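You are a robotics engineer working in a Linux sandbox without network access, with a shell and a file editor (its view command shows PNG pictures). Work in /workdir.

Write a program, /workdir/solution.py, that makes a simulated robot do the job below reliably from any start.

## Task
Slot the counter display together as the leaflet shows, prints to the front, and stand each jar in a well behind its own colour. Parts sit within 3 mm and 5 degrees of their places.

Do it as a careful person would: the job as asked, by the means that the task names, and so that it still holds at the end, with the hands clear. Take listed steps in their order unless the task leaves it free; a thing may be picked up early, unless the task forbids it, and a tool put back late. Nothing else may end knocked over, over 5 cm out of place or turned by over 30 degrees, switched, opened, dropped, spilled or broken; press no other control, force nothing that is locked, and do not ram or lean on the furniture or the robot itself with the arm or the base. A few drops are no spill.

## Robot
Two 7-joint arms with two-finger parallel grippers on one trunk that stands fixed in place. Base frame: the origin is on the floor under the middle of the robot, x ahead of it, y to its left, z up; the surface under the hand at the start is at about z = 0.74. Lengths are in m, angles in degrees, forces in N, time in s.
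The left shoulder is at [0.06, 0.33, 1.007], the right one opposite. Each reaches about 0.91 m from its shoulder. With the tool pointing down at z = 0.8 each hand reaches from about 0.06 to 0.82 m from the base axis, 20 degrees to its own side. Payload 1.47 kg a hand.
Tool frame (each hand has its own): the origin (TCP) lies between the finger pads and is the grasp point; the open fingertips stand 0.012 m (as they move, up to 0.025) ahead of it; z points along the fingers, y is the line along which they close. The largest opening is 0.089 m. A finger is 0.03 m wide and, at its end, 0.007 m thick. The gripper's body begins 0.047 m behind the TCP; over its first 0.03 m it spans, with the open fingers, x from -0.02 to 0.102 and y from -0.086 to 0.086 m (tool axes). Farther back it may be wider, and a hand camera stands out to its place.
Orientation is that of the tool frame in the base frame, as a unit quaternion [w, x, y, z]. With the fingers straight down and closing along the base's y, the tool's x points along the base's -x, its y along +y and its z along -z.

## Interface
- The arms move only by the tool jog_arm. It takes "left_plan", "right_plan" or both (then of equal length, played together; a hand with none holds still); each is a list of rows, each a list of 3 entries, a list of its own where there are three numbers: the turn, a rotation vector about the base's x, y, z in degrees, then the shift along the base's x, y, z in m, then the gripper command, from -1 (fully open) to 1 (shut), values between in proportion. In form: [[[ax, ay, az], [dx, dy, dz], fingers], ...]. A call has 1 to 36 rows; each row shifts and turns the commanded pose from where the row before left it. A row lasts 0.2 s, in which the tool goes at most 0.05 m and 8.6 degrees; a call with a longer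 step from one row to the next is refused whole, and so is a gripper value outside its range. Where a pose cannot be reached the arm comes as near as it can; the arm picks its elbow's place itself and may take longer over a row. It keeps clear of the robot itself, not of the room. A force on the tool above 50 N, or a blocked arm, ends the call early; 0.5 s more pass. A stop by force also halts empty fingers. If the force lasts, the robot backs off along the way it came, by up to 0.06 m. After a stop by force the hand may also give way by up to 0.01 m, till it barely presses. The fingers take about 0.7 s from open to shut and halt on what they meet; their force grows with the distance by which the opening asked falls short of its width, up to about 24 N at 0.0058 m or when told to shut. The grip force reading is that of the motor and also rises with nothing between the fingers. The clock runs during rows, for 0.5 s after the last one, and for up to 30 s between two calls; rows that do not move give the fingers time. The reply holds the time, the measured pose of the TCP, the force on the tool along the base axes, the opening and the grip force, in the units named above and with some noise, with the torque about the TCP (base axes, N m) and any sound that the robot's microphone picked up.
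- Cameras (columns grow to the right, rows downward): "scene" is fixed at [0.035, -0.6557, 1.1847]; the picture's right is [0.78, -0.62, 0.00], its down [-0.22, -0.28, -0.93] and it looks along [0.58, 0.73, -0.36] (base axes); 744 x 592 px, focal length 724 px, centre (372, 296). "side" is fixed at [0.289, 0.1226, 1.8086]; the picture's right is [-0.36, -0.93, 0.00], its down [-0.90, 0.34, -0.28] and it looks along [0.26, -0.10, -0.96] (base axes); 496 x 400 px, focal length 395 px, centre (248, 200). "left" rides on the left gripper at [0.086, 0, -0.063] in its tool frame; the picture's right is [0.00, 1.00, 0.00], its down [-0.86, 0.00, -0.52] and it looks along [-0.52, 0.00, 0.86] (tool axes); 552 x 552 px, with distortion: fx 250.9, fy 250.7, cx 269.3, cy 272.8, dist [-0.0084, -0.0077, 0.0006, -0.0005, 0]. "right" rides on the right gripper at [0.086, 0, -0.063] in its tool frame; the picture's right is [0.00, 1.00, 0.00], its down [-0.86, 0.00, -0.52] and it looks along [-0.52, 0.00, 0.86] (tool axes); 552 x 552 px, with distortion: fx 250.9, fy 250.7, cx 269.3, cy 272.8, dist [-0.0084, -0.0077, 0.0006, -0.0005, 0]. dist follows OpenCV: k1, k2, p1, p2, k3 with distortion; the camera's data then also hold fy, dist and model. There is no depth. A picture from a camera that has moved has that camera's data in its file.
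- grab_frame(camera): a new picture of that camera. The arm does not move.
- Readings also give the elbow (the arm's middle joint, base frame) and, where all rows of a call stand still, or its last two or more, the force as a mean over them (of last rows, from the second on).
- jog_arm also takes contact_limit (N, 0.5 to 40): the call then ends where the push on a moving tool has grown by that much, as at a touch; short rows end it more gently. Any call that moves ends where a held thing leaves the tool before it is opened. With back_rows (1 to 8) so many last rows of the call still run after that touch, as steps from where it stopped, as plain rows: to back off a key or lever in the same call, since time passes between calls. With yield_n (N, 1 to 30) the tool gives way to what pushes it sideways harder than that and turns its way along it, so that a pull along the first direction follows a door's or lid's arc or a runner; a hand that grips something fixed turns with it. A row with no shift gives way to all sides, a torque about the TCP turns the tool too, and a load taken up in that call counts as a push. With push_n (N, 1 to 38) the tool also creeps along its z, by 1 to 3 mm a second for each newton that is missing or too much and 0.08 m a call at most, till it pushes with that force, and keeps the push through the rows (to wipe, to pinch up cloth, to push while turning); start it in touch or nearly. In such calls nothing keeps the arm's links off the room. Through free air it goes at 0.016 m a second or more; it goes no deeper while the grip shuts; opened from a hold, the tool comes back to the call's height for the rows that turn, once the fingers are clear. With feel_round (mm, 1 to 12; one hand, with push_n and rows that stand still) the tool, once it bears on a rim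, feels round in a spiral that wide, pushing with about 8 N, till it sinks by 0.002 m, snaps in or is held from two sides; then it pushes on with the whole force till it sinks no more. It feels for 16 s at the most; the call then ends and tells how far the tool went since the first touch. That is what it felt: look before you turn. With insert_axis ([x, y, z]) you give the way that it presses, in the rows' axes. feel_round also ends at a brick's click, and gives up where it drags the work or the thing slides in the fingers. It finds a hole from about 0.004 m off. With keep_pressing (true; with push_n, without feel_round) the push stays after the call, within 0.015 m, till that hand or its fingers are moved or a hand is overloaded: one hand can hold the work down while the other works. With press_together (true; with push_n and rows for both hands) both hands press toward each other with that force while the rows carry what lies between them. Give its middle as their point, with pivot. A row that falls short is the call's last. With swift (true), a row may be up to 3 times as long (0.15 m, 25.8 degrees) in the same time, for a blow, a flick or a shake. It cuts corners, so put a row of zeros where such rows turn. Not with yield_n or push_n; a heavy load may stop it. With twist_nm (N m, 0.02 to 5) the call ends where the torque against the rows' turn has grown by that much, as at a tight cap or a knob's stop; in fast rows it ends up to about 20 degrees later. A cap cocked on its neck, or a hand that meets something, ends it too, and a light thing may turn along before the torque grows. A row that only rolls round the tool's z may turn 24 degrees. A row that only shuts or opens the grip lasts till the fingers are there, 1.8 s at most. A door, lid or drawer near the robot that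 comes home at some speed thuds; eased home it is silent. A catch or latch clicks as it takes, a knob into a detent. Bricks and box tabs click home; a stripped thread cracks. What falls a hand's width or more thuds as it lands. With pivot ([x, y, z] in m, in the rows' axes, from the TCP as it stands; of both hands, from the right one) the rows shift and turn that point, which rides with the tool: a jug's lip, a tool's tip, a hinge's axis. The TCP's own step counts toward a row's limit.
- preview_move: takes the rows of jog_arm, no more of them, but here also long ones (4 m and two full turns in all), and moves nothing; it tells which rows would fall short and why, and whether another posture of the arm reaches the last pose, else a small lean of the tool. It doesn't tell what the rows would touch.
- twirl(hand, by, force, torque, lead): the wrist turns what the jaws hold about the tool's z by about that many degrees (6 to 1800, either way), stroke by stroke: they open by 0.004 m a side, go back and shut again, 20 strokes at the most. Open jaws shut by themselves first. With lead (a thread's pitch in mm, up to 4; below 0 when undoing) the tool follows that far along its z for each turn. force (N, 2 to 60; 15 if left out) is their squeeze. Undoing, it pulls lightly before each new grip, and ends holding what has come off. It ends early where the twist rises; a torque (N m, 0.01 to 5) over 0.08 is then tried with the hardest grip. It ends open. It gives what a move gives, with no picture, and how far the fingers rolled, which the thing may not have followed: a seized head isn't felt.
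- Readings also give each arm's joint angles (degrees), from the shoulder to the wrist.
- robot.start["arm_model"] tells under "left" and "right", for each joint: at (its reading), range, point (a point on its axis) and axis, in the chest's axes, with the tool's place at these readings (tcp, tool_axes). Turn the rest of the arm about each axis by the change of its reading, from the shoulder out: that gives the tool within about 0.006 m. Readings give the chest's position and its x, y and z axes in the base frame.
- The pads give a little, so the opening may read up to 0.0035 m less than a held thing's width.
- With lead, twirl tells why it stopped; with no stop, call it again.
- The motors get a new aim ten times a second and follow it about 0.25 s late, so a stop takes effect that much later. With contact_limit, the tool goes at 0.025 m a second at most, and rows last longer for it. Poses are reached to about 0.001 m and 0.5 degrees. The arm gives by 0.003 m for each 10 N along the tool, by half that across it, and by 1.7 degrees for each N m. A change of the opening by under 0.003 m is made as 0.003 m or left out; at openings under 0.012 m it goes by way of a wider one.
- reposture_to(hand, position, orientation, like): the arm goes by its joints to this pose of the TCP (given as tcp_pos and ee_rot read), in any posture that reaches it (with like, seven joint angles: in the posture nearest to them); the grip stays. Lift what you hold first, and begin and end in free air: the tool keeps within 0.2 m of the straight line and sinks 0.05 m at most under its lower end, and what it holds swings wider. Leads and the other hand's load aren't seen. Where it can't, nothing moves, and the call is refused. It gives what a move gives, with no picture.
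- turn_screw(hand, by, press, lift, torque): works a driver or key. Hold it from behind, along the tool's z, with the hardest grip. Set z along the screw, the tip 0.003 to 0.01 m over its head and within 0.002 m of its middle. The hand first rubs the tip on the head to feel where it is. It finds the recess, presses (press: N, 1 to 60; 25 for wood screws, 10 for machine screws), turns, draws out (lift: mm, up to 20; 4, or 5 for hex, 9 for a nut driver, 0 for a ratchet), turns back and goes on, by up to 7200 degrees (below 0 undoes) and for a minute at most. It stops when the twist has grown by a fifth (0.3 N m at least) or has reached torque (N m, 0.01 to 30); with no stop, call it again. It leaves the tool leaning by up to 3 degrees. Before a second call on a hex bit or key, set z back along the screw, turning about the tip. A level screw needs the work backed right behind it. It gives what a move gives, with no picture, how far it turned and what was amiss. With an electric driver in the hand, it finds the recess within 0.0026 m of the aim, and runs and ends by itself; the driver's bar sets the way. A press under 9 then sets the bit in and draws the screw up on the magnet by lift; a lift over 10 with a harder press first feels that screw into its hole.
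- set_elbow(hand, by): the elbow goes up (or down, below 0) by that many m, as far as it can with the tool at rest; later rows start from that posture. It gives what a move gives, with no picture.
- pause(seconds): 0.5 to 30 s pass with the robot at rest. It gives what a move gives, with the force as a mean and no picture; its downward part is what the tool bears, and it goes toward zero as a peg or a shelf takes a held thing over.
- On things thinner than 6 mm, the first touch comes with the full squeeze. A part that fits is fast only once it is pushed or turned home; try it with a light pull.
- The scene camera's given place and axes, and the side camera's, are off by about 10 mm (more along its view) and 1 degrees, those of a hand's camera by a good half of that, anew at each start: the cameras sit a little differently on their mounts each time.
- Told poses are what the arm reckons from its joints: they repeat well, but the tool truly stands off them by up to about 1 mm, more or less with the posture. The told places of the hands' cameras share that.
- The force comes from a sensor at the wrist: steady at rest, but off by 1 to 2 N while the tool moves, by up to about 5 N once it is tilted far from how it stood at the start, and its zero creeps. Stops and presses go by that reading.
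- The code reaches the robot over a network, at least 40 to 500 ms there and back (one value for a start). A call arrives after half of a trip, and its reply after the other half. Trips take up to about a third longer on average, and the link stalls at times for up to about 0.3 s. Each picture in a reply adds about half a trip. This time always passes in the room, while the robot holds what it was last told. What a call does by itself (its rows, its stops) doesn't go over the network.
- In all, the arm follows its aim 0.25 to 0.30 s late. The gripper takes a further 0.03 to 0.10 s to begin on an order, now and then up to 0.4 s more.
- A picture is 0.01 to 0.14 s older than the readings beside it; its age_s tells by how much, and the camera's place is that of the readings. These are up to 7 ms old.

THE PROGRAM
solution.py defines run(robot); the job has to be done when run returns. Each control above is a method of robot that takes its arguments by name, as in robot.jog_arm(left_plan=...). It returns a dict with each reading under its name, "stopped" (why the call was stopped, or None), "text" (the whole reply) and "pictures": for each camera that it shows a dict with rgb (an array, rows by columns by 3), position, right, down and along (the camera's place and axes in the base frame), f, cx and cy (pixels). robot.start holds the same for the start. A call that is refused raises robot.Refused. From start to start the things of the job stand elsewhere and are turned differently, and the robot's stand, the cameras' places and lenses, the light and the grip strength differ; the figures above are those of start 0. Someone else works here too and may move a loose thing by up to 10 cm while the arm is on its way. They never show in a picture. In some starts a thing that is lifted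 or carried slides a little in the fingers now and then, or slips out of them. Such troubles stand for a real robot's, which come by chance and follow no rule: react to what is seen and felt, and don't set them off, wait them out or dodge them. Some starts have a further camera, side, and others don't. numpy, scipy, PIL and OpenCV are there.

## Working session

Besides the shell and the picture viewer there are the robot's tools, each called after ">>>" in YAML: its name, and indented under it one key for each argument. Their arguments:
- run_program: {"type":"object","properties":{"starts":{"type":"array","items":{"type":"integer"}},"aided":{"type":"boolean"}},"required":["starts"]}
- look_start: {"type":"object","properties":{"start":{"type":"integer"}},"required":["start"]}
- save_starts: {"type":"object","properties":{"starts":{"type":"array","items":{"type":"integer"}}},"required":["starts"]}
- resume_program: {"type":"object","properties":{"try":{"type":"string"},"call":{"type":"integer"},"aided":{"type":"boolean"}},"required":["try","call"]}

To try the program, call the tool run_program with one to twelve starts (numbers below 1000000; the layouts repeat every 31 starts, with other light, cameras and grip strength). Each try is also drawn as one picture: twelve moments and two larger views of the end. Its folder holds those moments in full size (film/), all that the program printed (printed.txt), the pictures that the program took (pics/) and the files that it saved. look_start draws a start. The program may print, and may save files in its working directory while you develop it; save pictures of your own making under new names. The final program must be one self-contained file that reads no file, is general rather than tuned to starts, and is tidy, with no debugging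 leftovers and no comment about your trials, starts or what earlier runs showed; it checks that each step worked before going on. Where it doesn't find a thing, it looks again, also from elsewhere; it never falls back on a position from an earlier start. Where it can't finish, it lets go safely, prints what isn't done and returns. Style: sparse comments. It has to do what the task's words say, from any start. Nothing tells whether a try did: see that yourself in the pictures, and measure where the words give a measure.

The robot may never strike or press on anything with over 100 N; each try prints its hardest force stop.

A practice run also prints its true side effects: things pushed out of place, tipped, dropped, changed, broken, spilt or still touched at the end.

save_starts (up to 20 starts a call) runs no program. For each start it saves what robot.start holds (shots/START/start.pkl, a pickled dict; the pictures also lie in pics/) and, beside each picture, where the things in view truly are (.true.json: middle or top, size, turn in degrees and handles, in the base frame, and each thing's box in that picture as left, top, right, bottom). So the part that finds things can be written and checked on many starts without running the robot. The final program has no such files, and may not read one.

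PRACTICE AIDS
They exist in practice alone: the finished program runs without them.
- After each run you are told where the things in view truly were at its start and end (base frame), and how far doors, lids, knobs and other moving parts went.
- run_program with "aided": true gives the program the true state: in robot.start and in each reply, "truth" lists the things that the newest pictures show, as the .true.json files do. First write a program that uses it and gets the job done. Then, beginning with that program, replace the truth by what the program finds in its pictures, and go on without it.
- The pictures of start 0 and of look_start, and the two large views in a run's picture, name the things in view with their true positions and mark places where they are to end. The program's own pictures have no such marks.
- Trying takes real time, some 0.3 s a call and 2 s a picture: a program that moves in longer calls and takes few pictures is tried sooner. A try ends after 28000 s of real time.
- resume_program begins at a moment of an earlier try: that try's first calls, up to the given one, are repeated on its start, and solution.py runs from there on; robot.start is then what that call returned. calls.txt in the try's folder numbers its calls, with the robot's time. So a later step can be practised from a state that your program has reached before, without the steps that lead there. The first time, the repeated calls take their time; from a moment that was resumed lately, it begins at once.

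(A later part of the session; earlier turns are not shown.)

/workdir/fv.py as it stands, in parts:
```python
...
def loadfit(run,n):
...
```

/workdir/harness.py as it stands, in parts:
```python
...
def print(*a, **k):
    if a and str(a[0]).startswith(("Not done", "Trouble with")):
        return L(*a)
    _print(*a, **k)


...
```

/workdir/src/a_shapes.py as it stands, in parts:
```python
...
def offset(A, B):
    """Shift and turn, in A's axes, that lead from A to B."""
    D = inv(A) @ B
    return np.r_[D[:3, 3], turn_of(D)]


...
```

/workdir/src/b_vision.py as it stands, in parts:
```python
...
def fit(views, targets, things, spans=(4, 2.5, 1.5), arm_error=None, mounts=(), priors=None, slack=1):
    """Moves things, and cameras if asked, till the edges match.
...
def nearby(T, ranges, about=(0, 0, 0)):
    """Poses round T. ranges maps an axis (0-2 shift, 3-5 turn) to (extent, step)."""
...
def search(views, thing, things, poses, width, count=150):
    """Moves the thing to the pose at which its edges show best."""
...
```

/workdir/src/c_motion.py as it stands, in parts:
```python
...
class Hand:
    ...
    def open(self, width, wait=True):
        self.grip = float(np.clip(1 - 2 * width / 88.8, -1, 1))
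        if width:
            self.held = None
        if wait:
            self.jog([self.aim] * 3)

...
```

```bash
cd /workdir; cat src/f_job.py
```

```text
Step = namedtuple("Step", "name kind colour seat")
NUDGES = [(0, 0), (0, 0), (0.5, 0.5), (-0.5, -0.5), (0, 0), (1, -1), (-1, 1), (-0.5, 0.5), (0.5, -0.5),
          (0, 1.5), (0, -1.5), (0, 0)]


def seated(thing, seat):
    """The pose that the thing would have in the seat, turned as it is where that is free."""
    yaw = np.degrees(np.arctan2(*(inv(seat) @ thing.T)[1::-1, 0]))
    return seat @ pose(turn=(0, 0, {"jar": yaw, "deck": 180 * round(yaw / 180)}.get(thing.kind, 0)))


def misfit(thing, seat):
    """How far the thing stands off its seat along x and y, and over it, at the worst points."""
    points = thing.shape.points[thing.shape.points[:, 2] < 60]
    d = apply(thing.T, points) - apply(seated(thing, seat), points)
    return (*np.abs(d[:, :2]).max(0), d[:, 2].max())


def sits(thing, seat):
    leaning = thing.kind == "header" and gap(thing.T, seat)[1] > 3
    return np.all(np.less(misfit(thing, seat), (4, 4, 2.5))) and not leaning


class Job(Cell):
    def __init__(self, robot):
        super().__init__(robot)
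        self.steps, self.tries, self.failed = [], Counter(), defaultdict(list)

    @property
    def done(self):
        return {thing.placed: thing for thing in self.things if thing.placed}

    def leaflet_steps(self, colours):
        """The leaflet's steps. Each seat is worked out from the parts that it rests on."""
        def in_groove(y):
            def seat():
                first = self.done.get("left side board") if y < 0 else None
                drift = apply(inv(self.base.T) @ first.T, (0, 0, 40))[1] - SPAN if first else 0
                return self.base.T @ pose((0, y + np.clip(drift, -0.6, 0.6), -GROOVE_DEPTH))
            return seat

        def across(u, engaged, bottom):
            def seat():
                a, b = (apply(self.done[side + " side board"].T, (u, 0, engaged)) for side in ("left", "right"))
                return facing((a + b) / 2, self.base.T[:3, 2], a - b) @ pose((0, 0, bottom - engaged))
            return seat

        def on(name, p):
            def seat():
                T = self.done[name].T
                return facing(T[:3, 3], T[:3, 2], T[:3, 1] * np.sign(T[:3, 1] @ self.base.T[:3, 1])) @ pose(p)
            return seat

        steps = [Step("left side board", "side", None, in_groove(SPAN)),
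                 Step("right side board", "side", None, in_groove(-SPAN)),
                 Step("lower deck", "deck", None, across(-38.5, 54, 44)),
                 Step("upper deck", "deck", None, across(35, 99, 89)),
                 Step("back board", "back", None, across(68, 70, GROOVE_DEPTH)),
                 Step("riser", "riser", None, across(2, 70, GROOVE_DEPTH)),
                 Step("front board", "front", None, across(-70.5, 36, GROOVE_DEPTH)),
                 Step("header", "header", None, on("back board", (0, 0, 137.5)))]
        return steps + [Step(f"{colour} jar in the {deck}", "jar", colour, on(deck, (0, y, DECK_THICK - WELL_DEPTH)))
                        for deck in ("upper deck", "lower deck") for y, colour in zip(WELLS, colours)]

    def confirm(self, view, thing):
        """Whether the thing still stands there, as far as the view tells. Its place is brought up to date."""
        before, across = thing.T, int(HANDLING[thing.kind].closing[1])
        if len(Edges(view, thing, self.things).P) < 15:
            return True
        ranges = {"jar": {0: (6, 1), 1: (6, 1)}, "deck": {0: (5, 1), 1: (5, 1), 5: (2, 1)}}
        ranges, slack = ranges.get(thing.kind, {across: (1, 1), 4 - across: (4, 0.5)}), CLOSE[thing.kind]
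        if self.astray(thing):
            ranges, slack = dict.fromkeys(range(3), (3, 1.5)), (1.5, 1.5, 1.5, 1, 1, thing.kind != "jar")
        search([view], thing, self.things, nearby(before, ranges), 2)
        if fit([view], {thing: slack}, self.things, priors={thing: before})[thing][0] > 0.4:
            return True
        thing.T = before
        return False

    def strays(self, hand, thing):
        """Looks at a thing and its loose neighbours, and returns those that are gone."""
        view, ahead = hand.look(), apply(hand.T, [(0, 0, 50)])
        near = [t for t in self.things if t is not thing and t.kind in ("jar", "deck") and not t.placed
                and Room([t]).clearance(ahead, far=130) < 130]
        return [thing] * (not self.confirm(view, thing)) + self.missing([view], near)

    def seize(self, leg):
        """Closes the hand that stands round the thing. Returns whether it has it."""
        hand, thing, grip = leg.hand, leg.thing, leg.grip
        lag = (hand.aim - thing.T @ leg.take.stance @ grip.tool)[:3, 3]
        if np.linalg.norm(lag) > 4:
            return False
        if grip.hook:
            under, *swing = swung(shifted(thing.T, max(0, lag[2]) * Z), grip)
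            hand.move([under], 1.5, touch=8)
            hand.open(0)
            hand.move(swing, 5, touch=15)
        elif grip.depth < 4:
            hand.move([backed_off(thing.T @ leg.take.stance, grip, -1)], 2)
        return hand.pinch(thing, grip)

    def fetch(self, leg):
        """Picks the thing up. Returns False if things have moved and it takes a new plan."""
        hand, thing, above = leg.hand, leg.thing, leg.grip.depth + APPROACH

        def tool(distance):
            return backed_off(thing.T @ leg.take.stance, leg.grip, distance)

        self.park(hand.other)
        if not self.travel(hand, tool(above)):
            raise Trouble("there is no way to it")
        hand.open(leg.take.opening)
        gone = self.strays(hand, thing)
        if gone:
            self.seek(gone)
            return False
        hand.move([tool(above), tool(0)], 4, touch=6)
        edge_on = leg.grip.width == 5  # then little of it shows between the fingers
        if gap(hand.T, tool(0))[0] < 3 and (self.confirm(hand.look(), thing) or edge_on):
            if self.seize(leg):
                thing.places.append(hand.T @ hand.grasp)
                if not self.withdraw(hand, lift_height(hand.arm, self.room(thing), hand.points(SLIDE), hand.aim), 15):
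                    raise Trouble("it does not lift")
                return True
            hand.open(leg.take.opening)
        hand.move([shifted(hand.aim, (tool(above) - tool(0))[:3, 3])], 4, touch=8)
        self.seek([thing])
        raise Trouble("it could not be gripped")

    def hand_over(self, giver, taker):
        """Passes the held thing to the other hand."""
        hand, thing, above = taker.hand, taker.thing, taker.grip.depth + APPROACH

        def tool(distance):
            return backed_off(thing.T @ taker.take.stance, taker.grip, distance)

        self.park(hand)
        if not self.travel(giver.hand, giver.put @ inv(giver.hand.grasp)):
            raise Trouble("there is no way to the other hand")
        if not any(self.travel(hand, T) for T in entries(taker, thing.T)):
            raise Trouble("the other hand can't come to it")
        hand.open(taker.take.opening)
        for distance in (above - 8, 0):
            self.gauge(giver.hand)
            reached = hand.move([tool(above - 8), tool(distance)], 5, touch=5)
        if reached and hand.pinch(thing, taker.grip):
            giver.hand.open(openings(giver.grip.width)[1])
            hand, taker = giver.hand, giver
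        else:
            hand.open(taker.take.opening)
        away = (hand.aim @ inv(taker.grip.tool))[:3, :3] @ taker.grip.out
        hand.move([shifted(hand.aim, (taker.grip.depth + APPROACH + 45) * away)], 6, touch=8)
        self.park(hand)
        if giver.hand.held:
            raise Trouble("the other hand could not grip it")

    def post(self, hand, thing, seat):
        """Brings the free hand to where its camera sees the thing go in, face on."""
        worker = hand.other
        low = shifted(seat, HANDLING[thing.kind].mouth * Z)
        points = apply(low, thing.shape.points[::len(thing.shape.points) // 60])
        target, face = points.mean(0), self.base.T[:3, int(thing.kind == "side")]
        lowered = [(shifted(T, (seat - thing.T)[:3, 3]), half) for T, half in worker.bulk()]
        room = self.room(boxes=worker.bulk() + lowered)
        blockers = [b for t in self.things if t is not thing for b in t.boxes()]
        blockers += [(low @ inv(worker.grasp) @ T, half) for T, half in gripper_boxes(worker.opening)]
        options = []
        for place in itertools.product(range(60, 301, 15), (28, 42, 56), (230, 290)):
            eye = apply(gaze(target, *place, 0), NOMINAL_MOUNT[:3, 3])
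            cost = 3 - 3 * abs(unit(target - eye) @ face) + 4 * hidden(points, eye, blockers).mean() + place[2] / 120
            options += [(cost + 0.3 * (spin % 180 > 0), gaze(target, *place, spin)) for spin in range(0, 360, 45)]
        options.sort(key=lambda option: option[0])
        fitting = (T for _, T in options if self.fits(hand, T, room))
        if not any(self.travel(hand, T) for T in itertools.islice(fitting, 20)):
            raise Trouble("there is no place to watch from")

    def measure(self, hand, thing, slack, poses, priors=None):
        """Finds the thing and what it goes into in the pictures of both hands."""
        views = [hand.look(), hand.other.look()]
        targets = {t: FITTED[t.kind] for t in self.things if t is self.base or t.placed and t.kind != "jar"}
        before, best = {t: t.T for t in (*targets, thing)}, None
        for searching in (False, True):
            if searching:
                search(views, thing, self.things, poses, 2)
            found = fit(views, {**targets, thing: slack}, self.things, (3.5, 2, 1.5), ARM_ERROR, priors=priors)
            if best is None or found[thing][0] > best[0][0] + 0.03:
                best = found[thing], {t: t.T for t in before if t is thing or found[t][0] > 0.55}
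            for t, T in before.items():
                t.T = T
            if best[0][0] > 0.8:
                break
        (share, points), after = best
        if share < 0.4 or points < 30:
            return False
        for t, T in after.items():
            t.T = T
        return True

    def gauge(self, hand):
        """Measures how the thing sits in the fingers."""
        if not hand.holding():
            raise Trouble("it has slipped out")
        thing, closing = hand.held, np.abs(hand.hold.tool[:3, 1]).round()
        firm = closing @ HANDLING[thing.kind].closing
        slack = np.r_[np.where(closing, 0.7, 4), np.where(closing, 3, 0.2 if firm else 2.5)]
        slack[5] *= thing.kind != "jar"
        grasp = squared(hand.hold, hand.grasp) if firm else hand.grasp
        slid = hand.T @ pose(-7 * hand.T[2, :3] * (1, 0, 1))
        poses = nearby(slid, {0: (20, 2), 2: (20, 2), 4: (8, 1)}, (0, 0, 15))
        if not firm:
            poses = np.vstack([poses, nearby(hand.T, {3: (8, 1), 4: (20, 1.5), 5: (4, 1)}, (0, 0, 20))])
        if not self.measure(hand, thing, slack, poses @ grasp, {thing: hand.T @ grasp}):
            raise Trouble("it is not seen in the hand")
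        hand.grasp = inv(hand.T) @ thing.T

    def level_way(self, hand, goal):
        """Poses that lead round the other things to under a goal, all at about the present height; or none."""
        room, start, points = self.room(hand.held), shifted(hand.aim, 6 * Z), hand.points(SAG)
        end = shifted(goal, (start - goal)[2, 3] * Z)
        lanes = [shifted(start, dx * X) for dx in (0, 35, -35, 70, -70)]
        for way in ([end], *([lane, shifted(end, (lane - end)[0, 3] * X), end] for lane in lanes)):
            if all(min(room.clearance(apply(T, points)), hand.arm.spare(T)) > 14 for T in trace([start, *way])[2:]):
                return way
        return []

    def stops(self, hand, goal):
        """Poses to pass on the way to a goal, so that a load that falls stays on the mat."""
        kind, (ahead, aside, _) = hand.held.kind, self.base.T[:3, :3].T
        here, there = (apply(inv(self.base.T), (T @ hand.grasp)[:3, 3])[1] for T in (hand.aim, goal))
        if kind == "jar" and abs(here) > 170:
            low, high = (shifted(goal, (y * np.sign(here) - there) * aside) for y in (190, 165))
            return [*self.level_way(hand, low), high]
        if kind == "header":
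            return [shifted(goal, -45 * ahead)]
        if kind == "back" and hand.held.upright():
            return [T @ pose(turn=-12 * aside @ T[:3, :3]) for T in (hand.aim, shifted(goal, -55 * ahead))]
        return []

    def insert(self, leg, step):
        """Lines the held thing up over its seat, lets it in as far as the fingers can go, and lets go."""
        hand, thing, how, site = leg.hand, leg.thing, HANDLING[step.kind], leg.put

        def tool(rise, nudge=(0, 0)):
            return shifted(step.seat() @ site.stance, (*nudge, rise)) @ inv(hand.grasp)

        extra = (8,) if step.kind == "jar" else (24, 12)
        high = how.hover + next((h for h in extra if hand.arm.spare(tool(how.hover + h)) > 8), 0)
        for stop in self.stops(hand, tool(high)):
            self.glide(hand, stop)
        if not self.travel(hand, tool(high)):
            raise Trouble("there is no way to its place")
        self.post(hand.other, thing, step.seat() @ site.stance)
        self.gauge(hand)
        grip = leg.grip._replace(tool=inv(hand.grasp))
        site = put_site(hand.arm, self.room(thing), thing, step.seat(), grip, 40, site.stance) or site
        shy = -1 + 0.4 * turn_of(site.stance)[1] if step.kind in ("deck", "back", "riser", "front") else 0
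        hand.move([tool(high, (shy, 0))], 4, touch=5)
        for ahead in np.add(shy, (0, -2, 2, -4, 3.5)):  # these parts pass the posts and decks with little room
            way = [tool(how.hover, (ahead, 0)), tool((how.hover + how.mouth + 6) / 2, (ahead, 0)), tool(how.mouth + 6)]
            if hand.move([shifted(hand.aim, max(0, (way[0] - hand.aim)[2, 3]) * Z), *way], 4, touch=5):
                break
            self.gauge(hand)
        for attempt, nudge in enumerate(NUDGES):
            self.gauge(hand)
            if gap(hand.T, tool(0))[1] > 10:
                raise Trouble("it can't be turned into line")
            end = site.rise or -0.5
            hand.move([tool(how.mouth + 5, nudge), tool(how.mouth + 2, nudge), tool(end, nudge)], 1.4, touch=5)
            self.gauge(hand)
            x, y, over = misfit(thing, step.seat() @ site.stance)
            in_line = x < 3 and y < (0.6 + 0.2 * attempt if thing.kind == "side" else 3)
            if in_line and over < min(site.rise + 3, how.mouth - 2.5):
                hand.open(site.opening)
                self.withdraw(hand, leg.grip.depth + APPROACH - 6)
                return
            hand.move([shifted(hand.aim, (how.mouth + 6 - min(over, how.mouth)) * Z)], 3)
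        raise Trouble("it does not go in")

    def settle(self, leg, step):
        """Checks that the thing sits home, and presses it with the shut fingertips if it stands high."""
        hand, thing, how = leg.hand, leg.thing, HANDLING[step.kind]
        slack = (1.5, 1.5, 6, 1.5, 1.5, 0.7 * (thing.kind != "jar"))
        for force in (6, 12, None):
            heights, home = np.arange(-1, max(0, misfit(thing, step.seat())[2]) + 1), seated(thing, step.seat())
            poses = np.array([between(shifted(thing.T, (h - heights[-1]) * Z), shifted(home, h * Z), share)
                              for h in heights for share in (0, 0.25, 0.5, 0.75, 1)])
            if not self.measure(hand, thing, slack, poses):
                break
            x, y, over = misfit(thing, step.seat())
            if max(x, y) > 4 or over > how.mouth:
                break
            if over < 2:
                thing.placed = step.name
                return
            if force:
                down = shifted(thing.T @ inv(hand.grasp), (leg.grip.depth - over - 1) * Z)
                hand.open(0)
                hand.move([shifted(down, (over + 6) * Z), down], 1.4, touch=force)
                hand.move([shifted(down, (APPROACH - 4) * Z)], 4)
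        thing.T = home
        self.seek([thing])
        raise Trouble("it was not seen to sit right")

    def put_back(self, hand):
        """Sets the held thing down where it has rested before, or else on a free part of the mat."""
        thing, opening, room = hand.held, openings(hand.hold.width)[0], self.room(hand.held)
        points = apply(thing.T, thing.shape.points)
        foot = np.r_[points[:, :2].mean(0), points[:, 2].min()]
        spots = [apply(self.base.T, (x, y * hand.side, -BASE_THICK)) for x in (-140, -60, 20) for y in (290, 200, 0)]
        free = [shifted(thing.T, spot - foot) for spot in spots if room.clearance(points + spot - foot + 12 * Z) > 11]
        for goal in (T @ inv(hand.grasp) for T in thing.places[::-1] + free):
            with contextlib.suppress(Trouble):
                if hand.holding() and room.clearance(apply(goal, gripper_points(opening))) > -1:
                    self.park(hand.other)
                    if self.travel(hand, shifted(goal, (LIFT + SAG) * Z)):
                        break
        if hand.holding():
            lowest = apply(thing.T, thing.shape.points)[:, 2].min()
            hand.move([shifted(hand.aim, (TABLE - lowest) * Z)], 2, touch=5)
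            hand.open(opening)
        hand.held = None
        self.withdraw(hand, 50)

    def recover(self):
        """Frees the hands after a step went wrong, and finds what they had."""
        for hand in self.hands:
            thing = hand.held
            if thing:
                self.put_back(hand)
                self.seek([thing])

    def candidates(self, step):
        return [t for t in self.things if (t.kind, t.colour) == (step.kind, step.colour) and not t.placed]

    def plan(self, step):
        """A way to do the step, or none; one that clears up a fallen thing comes first."""
        things, seat, failed = self.candidates(step), step.seat(), self.failed[step.name]
        way_in = [Thing(step.kind, shifted(seat, h * Z)) for h in np.linspace(0, HANDLING[step.kind].hover, 3)]
        blocking = {t for t in self.things if t is not self.base and not t.placed and overlaps(t, way_in)}
        for group in (*([t] for t in things if self.astray(t)), [t for t in things if not self.astray(t)]):
            group = [t for t in group if blocking <= {t}]
            if group:
                choices = [(t, self.room(t)) for t in group]
                plans = [direct_plan(self.hands, choices, seat, failed)]
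                if not plans[0] or effort(plans[0]) > DETOUR:
                    plans.append(relay_plan(self.hands, *choices[0], seat, failed, self.base.T[:3, 3]))
                if any(plans):
                    return min(filter(None, plans), key=effort)
        return []

    def attempt(self, step):
        """One try at a step."""
        for thing in self.candidates(step):
            if sits(thing, step.seat()):
                thing.placed = step.name
                return
        self.tries[step.name] += 1
        legs = self.plan(step)
        if not legs:
            self.tries[step.name] += 2
            self.seek([t for t in self.lost + self.things if t.kind == step.kind and not t.placed
                       and t.colour == step.colour])
            raise Trouble("no grip fits" if self.candidates(step) else "it is not to be seen")
        try:
            if self.fetch(legs[0]):
                for giver, taker in zip(legs, legs[1:]):
                    self.hand_over(giver, taker)
                self.insert(legs[-1], step)
                self.settle(legs[-1], step)
        except Trouble:
            if self.tries[step.name] > 1 or all(hand.holding() for hand in self.hands if hand.held):
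                self.failed[step.name] += legs
            self.recover()
            raise

    def open_steps(self):
        return [step for step in self.steps if step.name not in self.done]

    def next_step(self):
        """The first open step. A jar that gives trouble waits for the others; a board holds up all the rest."""
        steps = self.open_steps()
        if steps and steps[0].kind == "jar":
            steps.sort(key=lambda step: self.tries[step.name] // 6)
        return steps[0] if steps and self.tries[steps[0].name] < 9 else None

    def review(self):
        """Looks the display over, and opens the steps again whose things have been knocked."""
        views, header = [], self.done.get("header")
        for hand in self.hands[::-1]:
            self.park(hand.other)
            views += self.glance(hand, apply(self.base.T, (0, 0, 90)), 15, 50, 0, 300)
        gone = self.missing(views, [t for t in self.done.values() if t.kind in ("jar", "header")])
        if gone:
            self.seek(gone)
        elif header and self.glance(self.hands[0], apply(header.T, (0, 0, 70)), 65, 40, 0, 250):
            leans = nearby(header.T, {4: (6, 1)}, (0, 0, 16))
            self.measure(self.hands[0], header, (1.5, 1.5, 0.5, 0.2, 3, 0.2), leans)
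            if not sits(header, next(step for step in self.steps if step.name == "header").seat()):
                header.placed = None

    def work(self):
        self.steps = self.leaflet_steps(self.survey())
        for _ in range(3):
            for step in iter(self.next_step, None):
                try:
                    self.attempt(step)
                except Trouble as trouble:
                    print(f"Trouble with the {step.name}: {trouble}.")
            self.review()
            if not self.next_step():
                return

    def finish(self):
        """Lets go of what is still held and takes the hands away."""
        for hand in self.hands:
            with contextlib.suppress(Trouble):
                if hand.held:
                    self.put_back(hand)
        for hand in self.hands:
            with contextlib.suppress(Trouble):
                self.park(hand)


def run(robot):
    job = Job(robot)
    try:
        job.work()
    except Exception as error:  # whatever it is, the hands still have to let go and clear off
        print(f"Stopped: {error}.")
    job.finish()
    for name in [step.name for step in job.open_steps()] if job.steps else ["whole job"]:
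        print(f"Not done: the {name}.")
```

```bash
cd /workdir; cat harness.py; cat fv.py; grep -n "View(\|Mount(" src/*.py *.py | head -20
```

```text
# ---- dev harness (not part of the final program) ----
import pickle as _pickle, time as _time, os as _os, traceback as _tb, json as _json
np.set_printoptions(precision=1, suppress=True, linewidth=200)
_CFG = _json.load(open("/workdir/cfg.json")) if _os.path.exists("/workdir/cfg.json") else {}
_S = dict(calls=0, t0=_time.time(), pics=0, job=None, rt=0)
_START = (_os.getcwd().rsplit("start", 1) + [""])[1]
_log = open("log.txt", "w", buffering=1)


_rec = open("rec.pkl", "wb")


def _swivel(r, h):
    hand = _S["job"].hands[h == "right"]
    P = hand.arm.frames(np.radians(r[h + "_joint angles"]))[1]
    u = unit(P[5] - P[1])
    side = unit(np.cross(Z, u))
    return hand.side * np.degrees(np.arctan2((P[3] - P[1]) @ side, (P[3] - P[1]) @ np.cross(u, side)))


def L(*a):
    print("[%d %.0fs]" % (_S["calls"], _S["rt"]), *a, file=_log)


def _inject(f, k):
    job, key = _S["job"], "left_plan" if "left_plan" in k else "right_plan"
    rows, hand = k[key], _S["job"].hands[key == "right_plan"] if _S["job"] else None
    if not (_S.get("drop") and hand.held and "contact_limit" not in k and sum(np.linalg.norm(r[1]) for r in rows) > 0.09):
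        return f(**k)
    _S["drop"] = False
    r = int(_S["rng"].integers(1, max(2, int(len(rows) * 0.75))))
    wide = float(np.clip(1 - 2 * (hand.opening + 12) / 88.8, -1, 1))
    f(**{key: rows[:r] + [[a, b, wide] for a, b, _ in rows[r:r + 3]] + [[[0, 0, 0], [0, 0, 0], wide]] * 3})
    _S["calls"] += 1
    reply = dict(f(**{key: [[[0, 0, 0], [0, 0, 0], 1.0]] * 3}))
    reply["stopped"] = "INJECTED: the held thing left the tool"
    return reply


class _Spy:
    def __init__(self, robot):
        self._r = robot

    def __getattr__(self, name):
        f = getattr(self._r, name)
        if name in ("start", "Refused"):
            return f

        def call(**k):
            _S["calls"] += 1
            try:
                r = _inject(f, k) if name == "jog_arm" else f(**k)
            except Exception as e:
                L("  REFUSED", name, str(e)[:200])
                raise
            _S["rt"] = r.get("time_s", _S["rt"])
            _S["last"] = r
            _pickle.dump((name, k, {a: b for a, b in r.items() if a != "pictures"}), _rec)
            _rec.flush()
            if name == "preview_move":
                if "fall short" in r["text"]:
                    L("  preview:", r["text"][:300].replace("\n", " "))
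            elif name != "grab_frame":
                h = k.get("hand") or ("left" if "left_plan" in k else "right")
                sound = [l for l in r["text"].split("\n") if "sound" in l.lower() or "heard" in l.lower()]
                L("  %s %s n%d%s" % (name[:3], h[0], len(k.get(h + "_plan", [])), " c%g" % k["contact_limit"] if "contact_limit" in k else ""),
                  np.array(r[h + "_tcp_pos"]) * 1e3, "F", np.array(r[h + "_wrist_force"]), "w%.1f" % (r[h + "_opening"] * 1e3),
                  "sw %d J7 %d" % (_swivel(r, h), r[h + "_joint angles"][6]), r["stopped"] or "", *sound)
            return r
        return call


def _wrap(cls, name, show=lambda a, r: ""):
    f = getattr(cls, name)

    def g(*a, **k):
        t = _time.process_time()
        r = f(*a, **k)
        L(name, show(a, r), "cpu %.1f" % (_time.process_time() - t))
        return r
    setattr(cls, name, g)


def _p(T):
    return np.r_[T[:3, 3], turn_of(T)]


_look = Hand.look


def _look2(self):
    v = _look(self)
    _S["pics"] += 1
    v.id = _S["calls"]
    cv2.imwrite("v%d.png" % v.id, np.clip(v.rgb, 0, 255).astype(np.uint8)[..., ::-1])
    v.truth = _S["last"].get("truth")
    return v


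Hand.look = _look2
_fit = fit


def fit(views, targets, things, *a, **k):
    before = {t: t.T for t in targets}
    r = _fit(views, targets, things, *a, **k)
    if len(views) <= 2 and _S.get("surveyed") and targets or len(targets) > 10 and not _S.get("surveyed"):
        L("   fit", [v.id for v in views], "; ".join("%s %.2f/%d %s" % (t.colour or t.kind, *r[t], offset(before[t], t.T) if targets[t] is not None and (not t.placed or np.abs(offset(before[t], t.T)).max() > 0.45) else "") for t in targets),
          "err", *[_p(v.error) for v in views[:2] if np.abs(_p(v.error)).max() > 0])
    if len(views) <= 2 and _S.get("surveyed") or len(targets) > 10:
        _pickle.dump(dict(views=[dict(id=v.id, tool=v.tool, mount=v.mount.T, error=v.error, hands=v.hands, f=v.f, centre=v.centre, dist=v.dist, truth=v.truth) for v in views],
                          things=[(t.kind, t.colour, t.T, t.placed, t in targets) for t in {*things, *targets}]), open("fit%d.pkl" % _S["calls"], "wb"))
    return r


_misfit = misfit


def misfit(thing, seat):
    r = _misfit(thing, seat)
    L("   misfit %.1f %.1f %.1f" % r, offset(seat, thing.T), "at", _p(thing.T))
    return r


def _legs(a, legs):
    out = ["thing %s" % _p(legs[0].thing.T)]
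    for p in legs:
        out.append("%s c%.1f w%d tip %s z %s y %s take w%d %s" % (p.hand.name, p.cost, p.grip.width, apply(p.grip.tool, (0, 0, 24.7)), p.grip.tool[:3, 2], p.grip.tool[:3, 1], p.take.opening, turn_of(p.take.stance))
                   + (" put h%.1f %s" % (p.put.rise, turn_of(p.put.stance)) if p is legs[-1] else " meet %s" % _p(p.put)))
    if len(legs) > 1:
        _print("relay%d" % len(legs), end="; ")
    return "\n      ".join(out)


_wrap(Job, "plan", lambda a, r: _legs(a, r) if r else "NONE")
_fallen = fallen


def fallen(kind, colour, views, things, cloud, guesses):
    t = _time.process_time()
    T = _fallen(kind, colour, views, things, cloud, guesses)
    thing = Thing(kind, np.eye(4) if T is None else T, colour)
    names = {'side': 'side board', 'deck': 'deck', 'front': 'front board', 'riser': 'riser', 'back': 'back board', 'header': 'header'}
    true = {tuple(x["centre"]): x for v in views for x in v.truth or [] if (colour or names[kind]) in x["name"]}
    c = apply(thing.T, (thing.shape.points.min(0) + thing.shape.points.max(0)) / 2)
    L("FALLEN", colour or kind, "NONE" if T is None else "%s tilt %d" % (c, np.degrees(np.arccos(T[2, 2]))), "true", [(np.round(np.array(k) * 1e3).tolist(), x.get("tilt")) for k, x in true.items()],
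      [v.id for v in views], "cpu %.1f" % (_time.process_time() - t))
    _pickle.dump(dict(views=[_view(v) for v in views], things=[(t.kind, t.colour, t.T, t.placed, t is thing) for t in (*things, thing)], fixtures=_S["job"].fixtures, cloud=cloud, guesses=guesses),
                 open("fit%d.pkl" % _S["calls"], "wb"))
    return T


def _view(v):
    return dict(id=v.id, tool=v.tool, mount=v.mount.T, error=v.error, hands=v.hands, f=v.f, centre=v.centre, dist=v.dist, truth=v.truth)


_wrap(Cell, "calibrate", lambda a, r: "%s n%d mount %s base %s" % (a[1].name, len(r), offset(NOMINAL_MOUNT, a[1].mount.T), _p(a[0].base.T)))
_wrap(Cell, "take_stock", lambda a, r: str(r))
_wrap(Cell, "travel", lambda a, r: "%s %s" % (a[1].name, r))
_wrap(Job, "post", lambda a, r: "eye %s" % (apply(a[1].T, NOMINAL_MOUNT[:3, 3]) - a[3][:3, 3]))
_wrap(Job, "seek", lambda a, r: "%s" % [t.colour or t.kind for t in a[1]])
_wrap(Job, "hand_over")
_wrap(Job, "review")
_missing = Cell.missing


def _missing2(self, views, things):
    r = _missing(self, views, things)
    if r:
        L("MISSING", [(t.colour or t.kind, t.placed) for t in r])
    return r


Cell.missing = _missing2
_wrap(Job, "put_back")
_wrap(Job, "gauge", lambda a, r: "grasp %s" % _p(inv(a[1].grasp)))
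_recover = Job.recover


def _recover2(self):
    import sys
    L("RECOVER", repr(sys.exc_info()[1]))
    print("R%d:%s" % (_S["calls"], "".join(w[0] for w in str(sys.exc_info()[1]).split())), end="; ")
    return _recover(self)


Job.recover = _recover2
_do, _survey, _run = Job.attempt, Job.survey, run


def _dump(job):
    _pickle.dump(dict(things=[(t.kind, t.colour, t.T, t.placed) for t in job.things], places=[t.places for t in job.things], done={k: job.things.index(t) for k, t in job.done.items()},
                      fixtures=job.fixtures, leaflet=job.leaflet, colours=_S["colours"], calls=_S["calls"],
                      hands=[(h.mount.T, h.aim, h.grip) for h in job.hands]), open("state%d.pkl" % _S["calls"], "wb"))


def _survey2(self):
    _S["job"] = self
    if _CFG.get("resume"):
        s = _pickle.load(open(_CFG["resume"], "rb"))
        for (kind, colour, T, placed), places in zip(s["things"], s["places"]):
            self.things.append(Thing(kind, T, colour))
            self.things[-1].placed, self.things[-1].places = placed, places
        self.base, self.fixtures, self.leaflet = self.things[0], s["fixtures"], s["leaflet"]
        for k, i in s["done"].items():
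            self.things[i].placed = k
        for h, (m, aim, grip) in zip(self.hands, s["hands"]):
            h.mount.T, h.aim, h.grip = m, aim, grip
        _S["calls"], _S["colours"] = s["calls"], s["colours"]
    else:
        _S["colours"] = _survey(self)
        L("survey", _S["colours"], *[offset(NOMINAL_MOUNT, h.mount.T) for h in self.hands])
        for t in self.things:
            L("  ", t.kind, t.colour or "", _p(t.T))
    _S["surveyed"] = True
    return _S["colours"]


def _do2(self, step):
    _dump(self)
    if len(self.done) >= _CFG.get("stop", 99):
        raise SystemExit
    fresh = step.name not in _S.setdefault("seen", set())
    _S["seen"].add(step.name)
    _S["step"] = _S.get("step", len(self.done) - 1) + fresh
    if "rng" not in _S:
        seed = int(abs(self.hands[0].robot.start["left_tcp_pos"][0] * 1e4 + self.hands[0].robot.start["right_tcp_pos"][1] * 1e7))
        _S["rng"] = np.random.default_rng(seed + _CFG.get("seed", 0))
    _S["drop"] = fresh and _S["step"] in _CFG.get("drop", {}).get(_START, _CFG.get("drop", {}).get("all", []))
    if _S["step"] >= _CFG.get("until", {}).get(_START, _CFG.get("until", {}).get("all", 99)):
        raise SystemExit
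    L("STEP", len(self.done), step.name, "real %.0f" % (_time.time() - _S["t0"]))
    return _do(self, step)


Job.survey, Job.attempt = _survey2, _do2


_grips = grips
if _CFG.get('wells'):
    def grips(kind):
        return well_grips(kind) if kind == 'deck' else _grips(kind)
if _CFG.get('ends'):
    _take = take_site

    def take_site(arm, room, thing, grip, budget):
        return None if thing.kind == 'jar' and not thing.upright() and grip.width == 36 else _take(arm, room, thing, grip, budget)
if _CFG.get('steps'):
    _steps = Job.leaflet_steps
    Job.leaflet_steps = lambda self, c: _steps(self, c)[:_CFG['steps']]
if _START in _CFG.get('knock', []):
    _review = Job.review

    def _review2(self):
        if not _S.get('knocked'):
            _S['knocked'], hand, T = True, self.hands[0], self.done['header'].T
            self.park(hand.other)
            hand.open(0)
            A = facing(apply(T, (-36, 0, 100)), X - Z, -Y)
            self.travel(hand, A)
            hand.move([shifted(A, 17 * X), A], 1.4)
        return _review(self)
    Job.review = _review2
if _START in _CFG.get('reseat', []):
    _sits, _fetch = sits, Job.fetch

    def sits(thing, seat):
        r = _sits(thing, seat)
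        if thing.kind == 'header' and thing.placed and not _S.get('reseated'):
            _S['reseated'] = 1
        return r and not (thing.kind == 'header' and _S.get('reseated') == 1)

    def _fetch2(self, leg):
        if _S.get('reseated'):
            _S['reseated'] = 2
        return _fetch(self, leg)
    Job.fetch = _fetch2
_print = print


def print(*a, **k):
    if a and str(a[0]).startswith(("Not done", "Trouble with")):
        return L(*a)
    _print(*a, **k)


_work = Job.work


def _work2(self):
    try:
        return _work(self)
    except Exception:
        L(_tb.format_exc())
        raise


Job.work = _work2


def run(robot):
    try:
        _run(_Spy(robot))
    except SystemExit:
        pass
    except Exception:
        L(_tb.format_exc())
        print(_tb.format_exc()[-200:])
    print("done", len(_S["job"].done), "real %.0f" % (_time.time() - _S["t0"]))
    L("cwd", _os.getcwd())
    L("END real %.0f cpu %.0f pics %d" % (_time.time() - _S["t0"], _time.process_time(), _S["pics"]))
    if _S["job"] and _S["job"].things:
        _pickle.dump([(t.kind, t.colour, t.T, t.placed) for t in _S["job"].things], open("end.pkl", "wb"))
from dev import *
import sys,os
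def loadfit(run,n):
    d='/workdir/runs/'+run if os.path.isdir('/workdir/runs/'+run) else glob.glob('/workdir/runs/%s*'%run)[0]; r=pickle.load(open(f'{d}/fit{n}.pkl','rb')); views=[]
    for w in r['views']:
        m=Mount(); m.T=w['mount']
        pic=dict(rgb=np.zeros((552,552,3),np.uint8),f=w['f'][0],fy=w['f'][1],cx=w['centre'][0]+.5,cy=w['centre'][1]+.5,dist=w['dist'])
        v=View(pic,w['tool'],m,w['hands']); v.error=w['error']; v.id=w['id']; v.truth=w['truth']
        v.rgb=cv2.imread(f"{d}/v{w['id']}.png")[...,::-1].astype(np.float32); views.append(v)
    things=[];targets=[]
    for k,c,T,p,tg in r['things']:
        t=Thing(k,T,c); t.placed=p; things.append(t)
        if tg: targets.append(t)
    return views,things,targets
def around(v,ts,half):
    px=np.vstack([v.project(apply(t.T,t.shape.points)) for t in ts]); px=px[v.inside(px)]
    c=552-(px.min(0)+px.max(0))/2 if len(px) else np.array([276,276]); c=np.clip(c,half,552-half).astype(int)
    return (c[0]-half,c[1]-half,c[0]+half,c[1]+half)
if __name__=='__main__':
    run=sys.argv[1]; half=int(sys.argv[2]); ims=[]
    for n in sys.argv[3:]:
        views,things,targets=loadfit(run,n)
        focus=[t for t in targets if not t.placed and t.kind!='base'] or targets
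        s=max(1,round(260/half))
        ims+=[draw(v,targets,things,s,around(v,focus,half)) for v in views[:4]]
    save('f',grid(ims,2))
src/c_motion.py:205:        self.mount, self.other = Mount(), None
src/c_motion.py:319:        return View(picture, tool, self.mount, blockers)
dev.py:14:    v=View(c,tool,mounts[h],hb); v.name=f.split('/')[-1][:-4]; v.h=h; return v
fv.py:6:        m=Mount(); m.T=w['mount']
fv.py:8:        v=View(pic,w['tool'],m,w['hands']); v.error=w['error']; v.id=w['id']; v.truth=w['truth']
solution.py:866:        self.mount, self.other = Mount(), None
solution.py:980:        return View(picture, tool, self.mount, blockers)
t1.py:7:    M={'left':Mount(),'right':Mount()}
```

```bash
cd /workdir; grep -H "MISSING" runs/0[23]*/log.txt | cut -c1-150 | head -80; cat ev.sh
```

```text
runs/020_start10/log.txt:[229 389s] MISSING [('riser', None)]
runs/020_start8/log.txt:[280 523s] MISSING [('riser', None)]
runs/021_start110/log.txt:[495 1040s] MISSING [('lake', None)]
runs/022_start17/log.txt:[164 290s] MISSING [('pine', None), ('pine', None), ('lemon', None), ('lemon', None), ('rose', None), ('rose', None), ('lake'
runs/022_start17/log.txt:[238 430s] MISSING [('deck', None)]
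runs/022_start17/log.txt:[357 625s] MISSING [('back', None), ('header', None), ('riser', None), ('front', None), ('deck', None)]
runs/022_start17/log.txt:[636 1165s] MISSING [('rose', None)]
runs/022_start17/log.txt:[681 1264s] MISSING [('rose', None)]
runs/022_start17/log.txt:[720 1329s] MISSING [('pine', None)]
runs/022_start17/log.txt:[744 1373s] MISSING [('lake', None)]
runs/022_start17/log.txt:[768 1414s] MISSING [('back', None), ('header', None), ('riser', None), ('front', None)]
runs/022_start17/log.txt:[794 1465s] MISSING [('lemon', None), ('lemon', None), ('lake', None)]
runs/023_start1/log.txt:[252 489s] MISSING [('riser', None)]
runs/023_start18/log.txt:[255 444s] MISSING [('riser', None)]
runs/027_start21/log.txt:[358 678s] MISSING [('pine', None)]
runs/031_start163/log.txt:[170 316s] MISSING [('deck', None)]
runs/031_start163/log.txt:[378 700s] MISSING [('rose', None)]
runs/031_start163/log.txt:[406 746s] MISSING [('rose', None)]
runs/031_start163/log.txt:[434 794s] MISSING [('rose', None)]
runs/031_start163/log.txt:[462 838s] MISSING [('rose', None)]
runs/031_start163/log.txt:[490 884s] MISSING [('rose', None)]
runs/031_start163/log.txt:[518 931s] MISSING [('rose', None)]
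#!/bin/bash
# ev.sh run [from-call] [to-call] [width] : key events
f=$(ls -d /workdir/runs/$1/ 2>/dev/null | head -1)log.txt
awk -v a=${2:-0} -v b=${3:-99999} '/^\[/{n=substr($1,2)+0} n>=a && n<=b' $f | grep -E "STEP|\] plan|^      |RECOVER|MISSING|Trouble with|FALLEN|left the tool|REFUSED|preview:|travel .* False|Error" | sed 's/  */ /g; s/\[ /[/g; s/ \]/]/g; s/-0\. /0 /g; s/0\. /0 /g; s/ cpu [0-9.]*$//; s/ [0-9]*s\]/]/; s/ sw [-0-9]* / /; s/\.0,/,/g; s/\.0\]/]/g; s/ \[[0-9, ]*\]$//; s/ real [0-9]*//' | uniq | cut -c1-${4:-170}
```

```bash
cd /workdir; sed -n 195,319p src/c_motion.py
```

```text
    way = route(arm, room, points, start, goal)
    postures = way is not None and arm.follow(trace([start, *way], 50, 15), joints)
    return way if postures and all(room.clearance(arm.link_points(q)) > 0 for q in postures[1:]) else None


class Hand:
    def __init__(self, robot, name, readings):
        self.robot, self.name, self.readings = robot, name, readings
        self.side = 1 if name == "left" else -1
        self.arm = Arm(robot.start["arm_model"][name], np.array(robot.start["chest position"]) * 1e3)
        self.mount, self.other = Mount(), None
        self.aim, self.grip = self.T, -1.0
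        self.held, self.hold, self.grasp = None, None, None

    def read(self, what):
        return np.array(self.readings[f"{self.name}_{what}"], float)

    @property
    def T(self):
        w, x, y, z = self.read("ee_rot")
        return pose(self.read("tcp_pos") * 1e3, Rotation.from_quat([x, y, z, w]).as_rotvec(degrees=True))

    @property
    def opening(self):
        return float(self.read("opening")) * 1e3

    @property
    def joints(self):
        return np.radians(self.read("joint angles"))

    def holding(self):
        return self.held is not None and self.opening > self.hold.width - 3.6

    def boxes(self):
        T = self.T
        return [(T @ B, half) for B, half in gripper_boxes(self.opening)]

    def bulk(self):
        return self.arm.bulk(self.joints, self.opening)

    def points(self, sag=0):
        if self.held:
            return laden_points(self.opening, self.held, self.grasp, sag * self.T[2, :3])
        return gripper_points(round(self.opening))

    def take(self, reply):
        self.readings.update({k: v for k, v in reply.items() if k.startswith(("left_", "right_"))})
        if self.held:
            self.held.T = self.T @ self.grasp
        return reply["stopped"]

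    def rows(self, poses):
        return [[turn_of(B @ inv(A)).tolist(), ((B - A)[:3, 3] / 1e3).tolist(), self.grip]
                for A, B in zip(poses, poses[1:])]

    def can(self, way):
        rows = self.rows(trace([self.aim, *way], 400, 60))
        try:
            return "fall short" not in self.robot.preview_move(**{self.name + "_plan": rows})["text"]
        except self.robot.Refused:
            return False

    def jog(self, poses, **options):
        try:
            stopped = self.take(self.robot.jog_arm(**{self.name + "_plan": self.rows(poses)}, **options))
        except self.robot.Refused:
            return False
        astray = stopped or gap(self.T, poses[-1])[0] > 2
        self.aim = self.T if astray else between(poses[-1], self.T, 0.5)
        return not stopped

    def move(self, way, step=30, touch=None):
        """Goes through poses at step mm a row. Returns whether it got there without a stop."""
        poses = [self.aim]
        for T in way:
            poses += trace([poses[-1], T], step, min(7.5, step))[1:] + [T]
        poses.pop()
        options = {"contact_limit": touch} if touch else {}
        if not all(self.jog(poses[k:k + 37], **options) for k in range(0, len(poses) - 1, 36)):
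            return False
        if way and not touch and 2 < gap(self.T, way[-1])[0] < 10:
            self.jog([self.aim, way[-1]])
        distance, angle = gap(self.T, way[-1]) if way else (0, 0)
        return distance < 4 and angle < 2

    def open(self, width, wait=True):
        self.grip = float(np.clip(1 - 2 * width / 88.8, -1, 1))
        if width:
            self.held = None
        if wait:
            self.jog([self.aim] * 3)

    def pinch(self, thing, grip):
        """Shuts the fingers. Returns whether they have the thing."""
        self.open(0)
        if abs(self.opening - grip.width) < 3.6:
            self.held, self.hold, self.grasp = thing, grip, inv(grip.tool)
        return self.held is thing

    def raise_elbow(self):
        with contextlib.suppress(self.robot.Refused):
            self.take(self.robot.set_elbow(hand=self.name, by=0.3))

    def ready(self, roll):
        """A pose out of the way, with the last joint near this angle, and its posture."""
        q = self.arm.solve(facing((370, 410 * self.side, 1090), -Z, Y))
        q[6] = np.clip(roll, -2.6, 2.6)
        return self.arm.frames(q)[0], q

    def reposture(self, T, q):
        x, y, z, w = Rotation.from_matrix(T[:3, :3]).as_quat()
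        try:
            stopped = self.take(self.robot.reposture_to(hand=self.name, position=(T[:3, 3] / 1e3).tolist(),
                                                        orientation=[w, x, y, z], like=np.degrees(q).tolist()))
        except self.robot.Refused:
            return False
        self.aim = self.T if stopped or gap(self.T, T)[0] > 2 else T
        return not stopped

    def look(self):
        picture = self.robot.grab_frame(camera=self.name)["pictures"][self.name]
        axes = np.array([picture["right"], picture["down"], picture["along"]]).T
        tool = pose(self.T[:3, 3], turn_of(axes @ NOMINAL_MOUNT[:3, :3].T))
        blockers = self.boxes()[:-1] + self.other.boxes() + self.other.arm.link_boxes(self.other.joints)[1:]
        return View(picture, tool, self.mount, blockers)
```

```bash
cd /workdir; cat > t42.py <<'EOF'
from fv import *
import re
for d in sorted(glob.glob('/workdir/runs/0[123]*')):
    if not os.path.exists(d+'/log.txt'): continue
    for l in open(d+'/log.txt'):
        m=re.match(r'\[(\d+) .*MISSING',l)
        if not m or not os.path.exists(f'{d}/fit{m[1]}.pkl'): continue
        run=os.path.basename(d)
        try: views,things,targets=loadfit(run,m[1])
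        except Exception as e: print(run,m[1],'x'); continue
        if len(views)>2: continue
        for t in targets:
            s,p=fit(views,{t:None},things,(3,),slack=2.5)[t]
            if p>40*len(views) and s<0.25:
                b=t.T
                search(views,t,things,nearby(b,dict.fromkeys(range(3),(3,1))),2)
                s2,p2=fit(views,{t:None},things,(3,),slack=2.5)[t]
                print(run,m[1],t.colour or t.kind,'%.2f/%d -> %.2f/%d'%(s,p,s2,p2),offset(b,t.T)[:3].round(1)); t.T=b
EOF
python3 t42.py
```

```text
021_start110 495 lake 0.22/50 -> 0.98/53 [1. 2. 1.]
027_start21 358 pine 0.14/58 -> 0.90/60 [ 1.  2. -1.]
031_start163 170 deck 0.06/93 -> 0.85/94 [-1. -1. -2.]
031_start163 378 rose 0.09/88 -> 0.13/87 [ 3. -2.  0.]
031_start163 406 rose 0.20/60 -> 0.82/60 [1. 1. 0.]
031_start163 434 rose 0.05/59 -> 0.92/60 [ 1.  1. -3.]
031_start163 462 rose 0.07/58 -> 0.93/59 [ 2.  2. -2.]
031_start163 490 rose 0.07/59 -> 0.88/59 [ 1.  1. -3.]
031_start163 518 rose 0.12/59 -> 0.82/60 [ 1.  2. -2.]
```

```bash
cd /workdir; ./ev.sh 031_start163 150 420 200 | grep -E "MISS|FALLEN|RECOV|STEP"; cat t30.py; python3 t30.py 031_start163 deck 0 | head; python3 t30.py 031_start163 rose 0 | head
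```

```text
[163] STEP 2 lower deck
[170] MISSING [('deck', None)]
[193] FALLEN deck [517.3 65.9 755.8] tilt 1 true [([478, 328, 756], 17), ([517, 65, 756], 0)]
[193] STEP 2 lower deck
[221] STEP 3 upper deck
[249] STEP 4 back board
[284] STEP 5 riser
[312] STEP 6 front board
[342] STEP 7 header
[372] STEP 8 pine jar in the upper deck
[378] MISSING [('rose', None)]
[402] FALLEN rose [677. -258.7 778.8] tilt 0 true [([520, -140, 777], 0), ([679, -261, 777], 0)]
[402] STEP 8 pine jar in the upper deck
[406] MISSING [('rose', None)]
"""truth of a thing over the calls: t30.py run word"""
import pickle,sys
f=open(f'runs/{sys.argv[1]}/rec.pkl','rb'); k=0; last={}
while True:
    try: name,a,r=pickle.load(f)
    except EOFError: break
    k+=1
    for t in r.get('truth') or []:
        if sys.argv[2] in t['name']:
            s=str({x:t[x] for x in t if x in('centre','tilt','yaw')})
            if s not in last and k>=int(sys.argv[3]) : print(k,s)
            last[s]=1
1 {'centre': [0.478, 0.328, 0.756], 'yaw': -88.0, 'tilt': 17}
1 {'centre': [0.517, 0.065, 0.756], 'yaw': -90.0, 'tilt': 0}
202 {'centre': [0.478, 0.328, 0.756], 'yaw': -88.0, 'tilt': 16}
203 {'centre': [0.477, 0.328, 0.788], 'yaw': -88.0, 'tilt': 16}
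205 {'centre': [0.632, 0.066, 0.854], 'yaw': -89.0, 'tilt': 1}
206 {'centre': [0.632, 0.065, 0.854], 'yaw': -89.0, 'tilt': 0}
211 {'centre': [0.631, 0.065, 0.854], 'yaw': -90.0, 'tilt': 0}
212 {'centre': [0.632, 0.064, 0.826], 'yaw': -90.0, 'tilt': 0}
213 {'centre': [0.632, 0.065, 0.826], 'yaw': -90.0, 'tilt': 0}
215 {'centre': [0.632, 0.065, 0.807], 'yaw': -90.0, 'tilt': 0}
1 {'centre': [0.52, -0.14, 0.777], 'yaw': -100.0, 'tilt': 0}
1 {'centre': [0.66, -0.22, 0.777], 'yaw': -92.0, 'tilt': 0}
143 {'centre': [0.679, -0.261, 0.777], 'yaw': -83.0, 'tilt': 0}
581 {'centre': [0.52, -0.14, 0.778], 'yaw': -100.0, 'tilt': 0}
582 {'centre': [0.52, -0.14, 0.81], 'yaw': -100.0, 'tilt': 0}
584 {'centre': [0.706, 0.039, 0.91], 'yaw': -92.0, 'tilt': 0}
585 {'centre': [0.706, 0.04, 0.91], 'yaw': -92.0, 'tilt': 0}
590 {'centre': [0.705, 0.04, 0.912], 'yaw': -92.0, 'tilt': 1}
591 {'centre': [0.705, 0.039, 0.893], 'yaw': -92.0, 'tilt': 1}
594 {'centre': [0.706, 0.038, 0.881], 'yaw': -92.0, 'tilt': 1}
```

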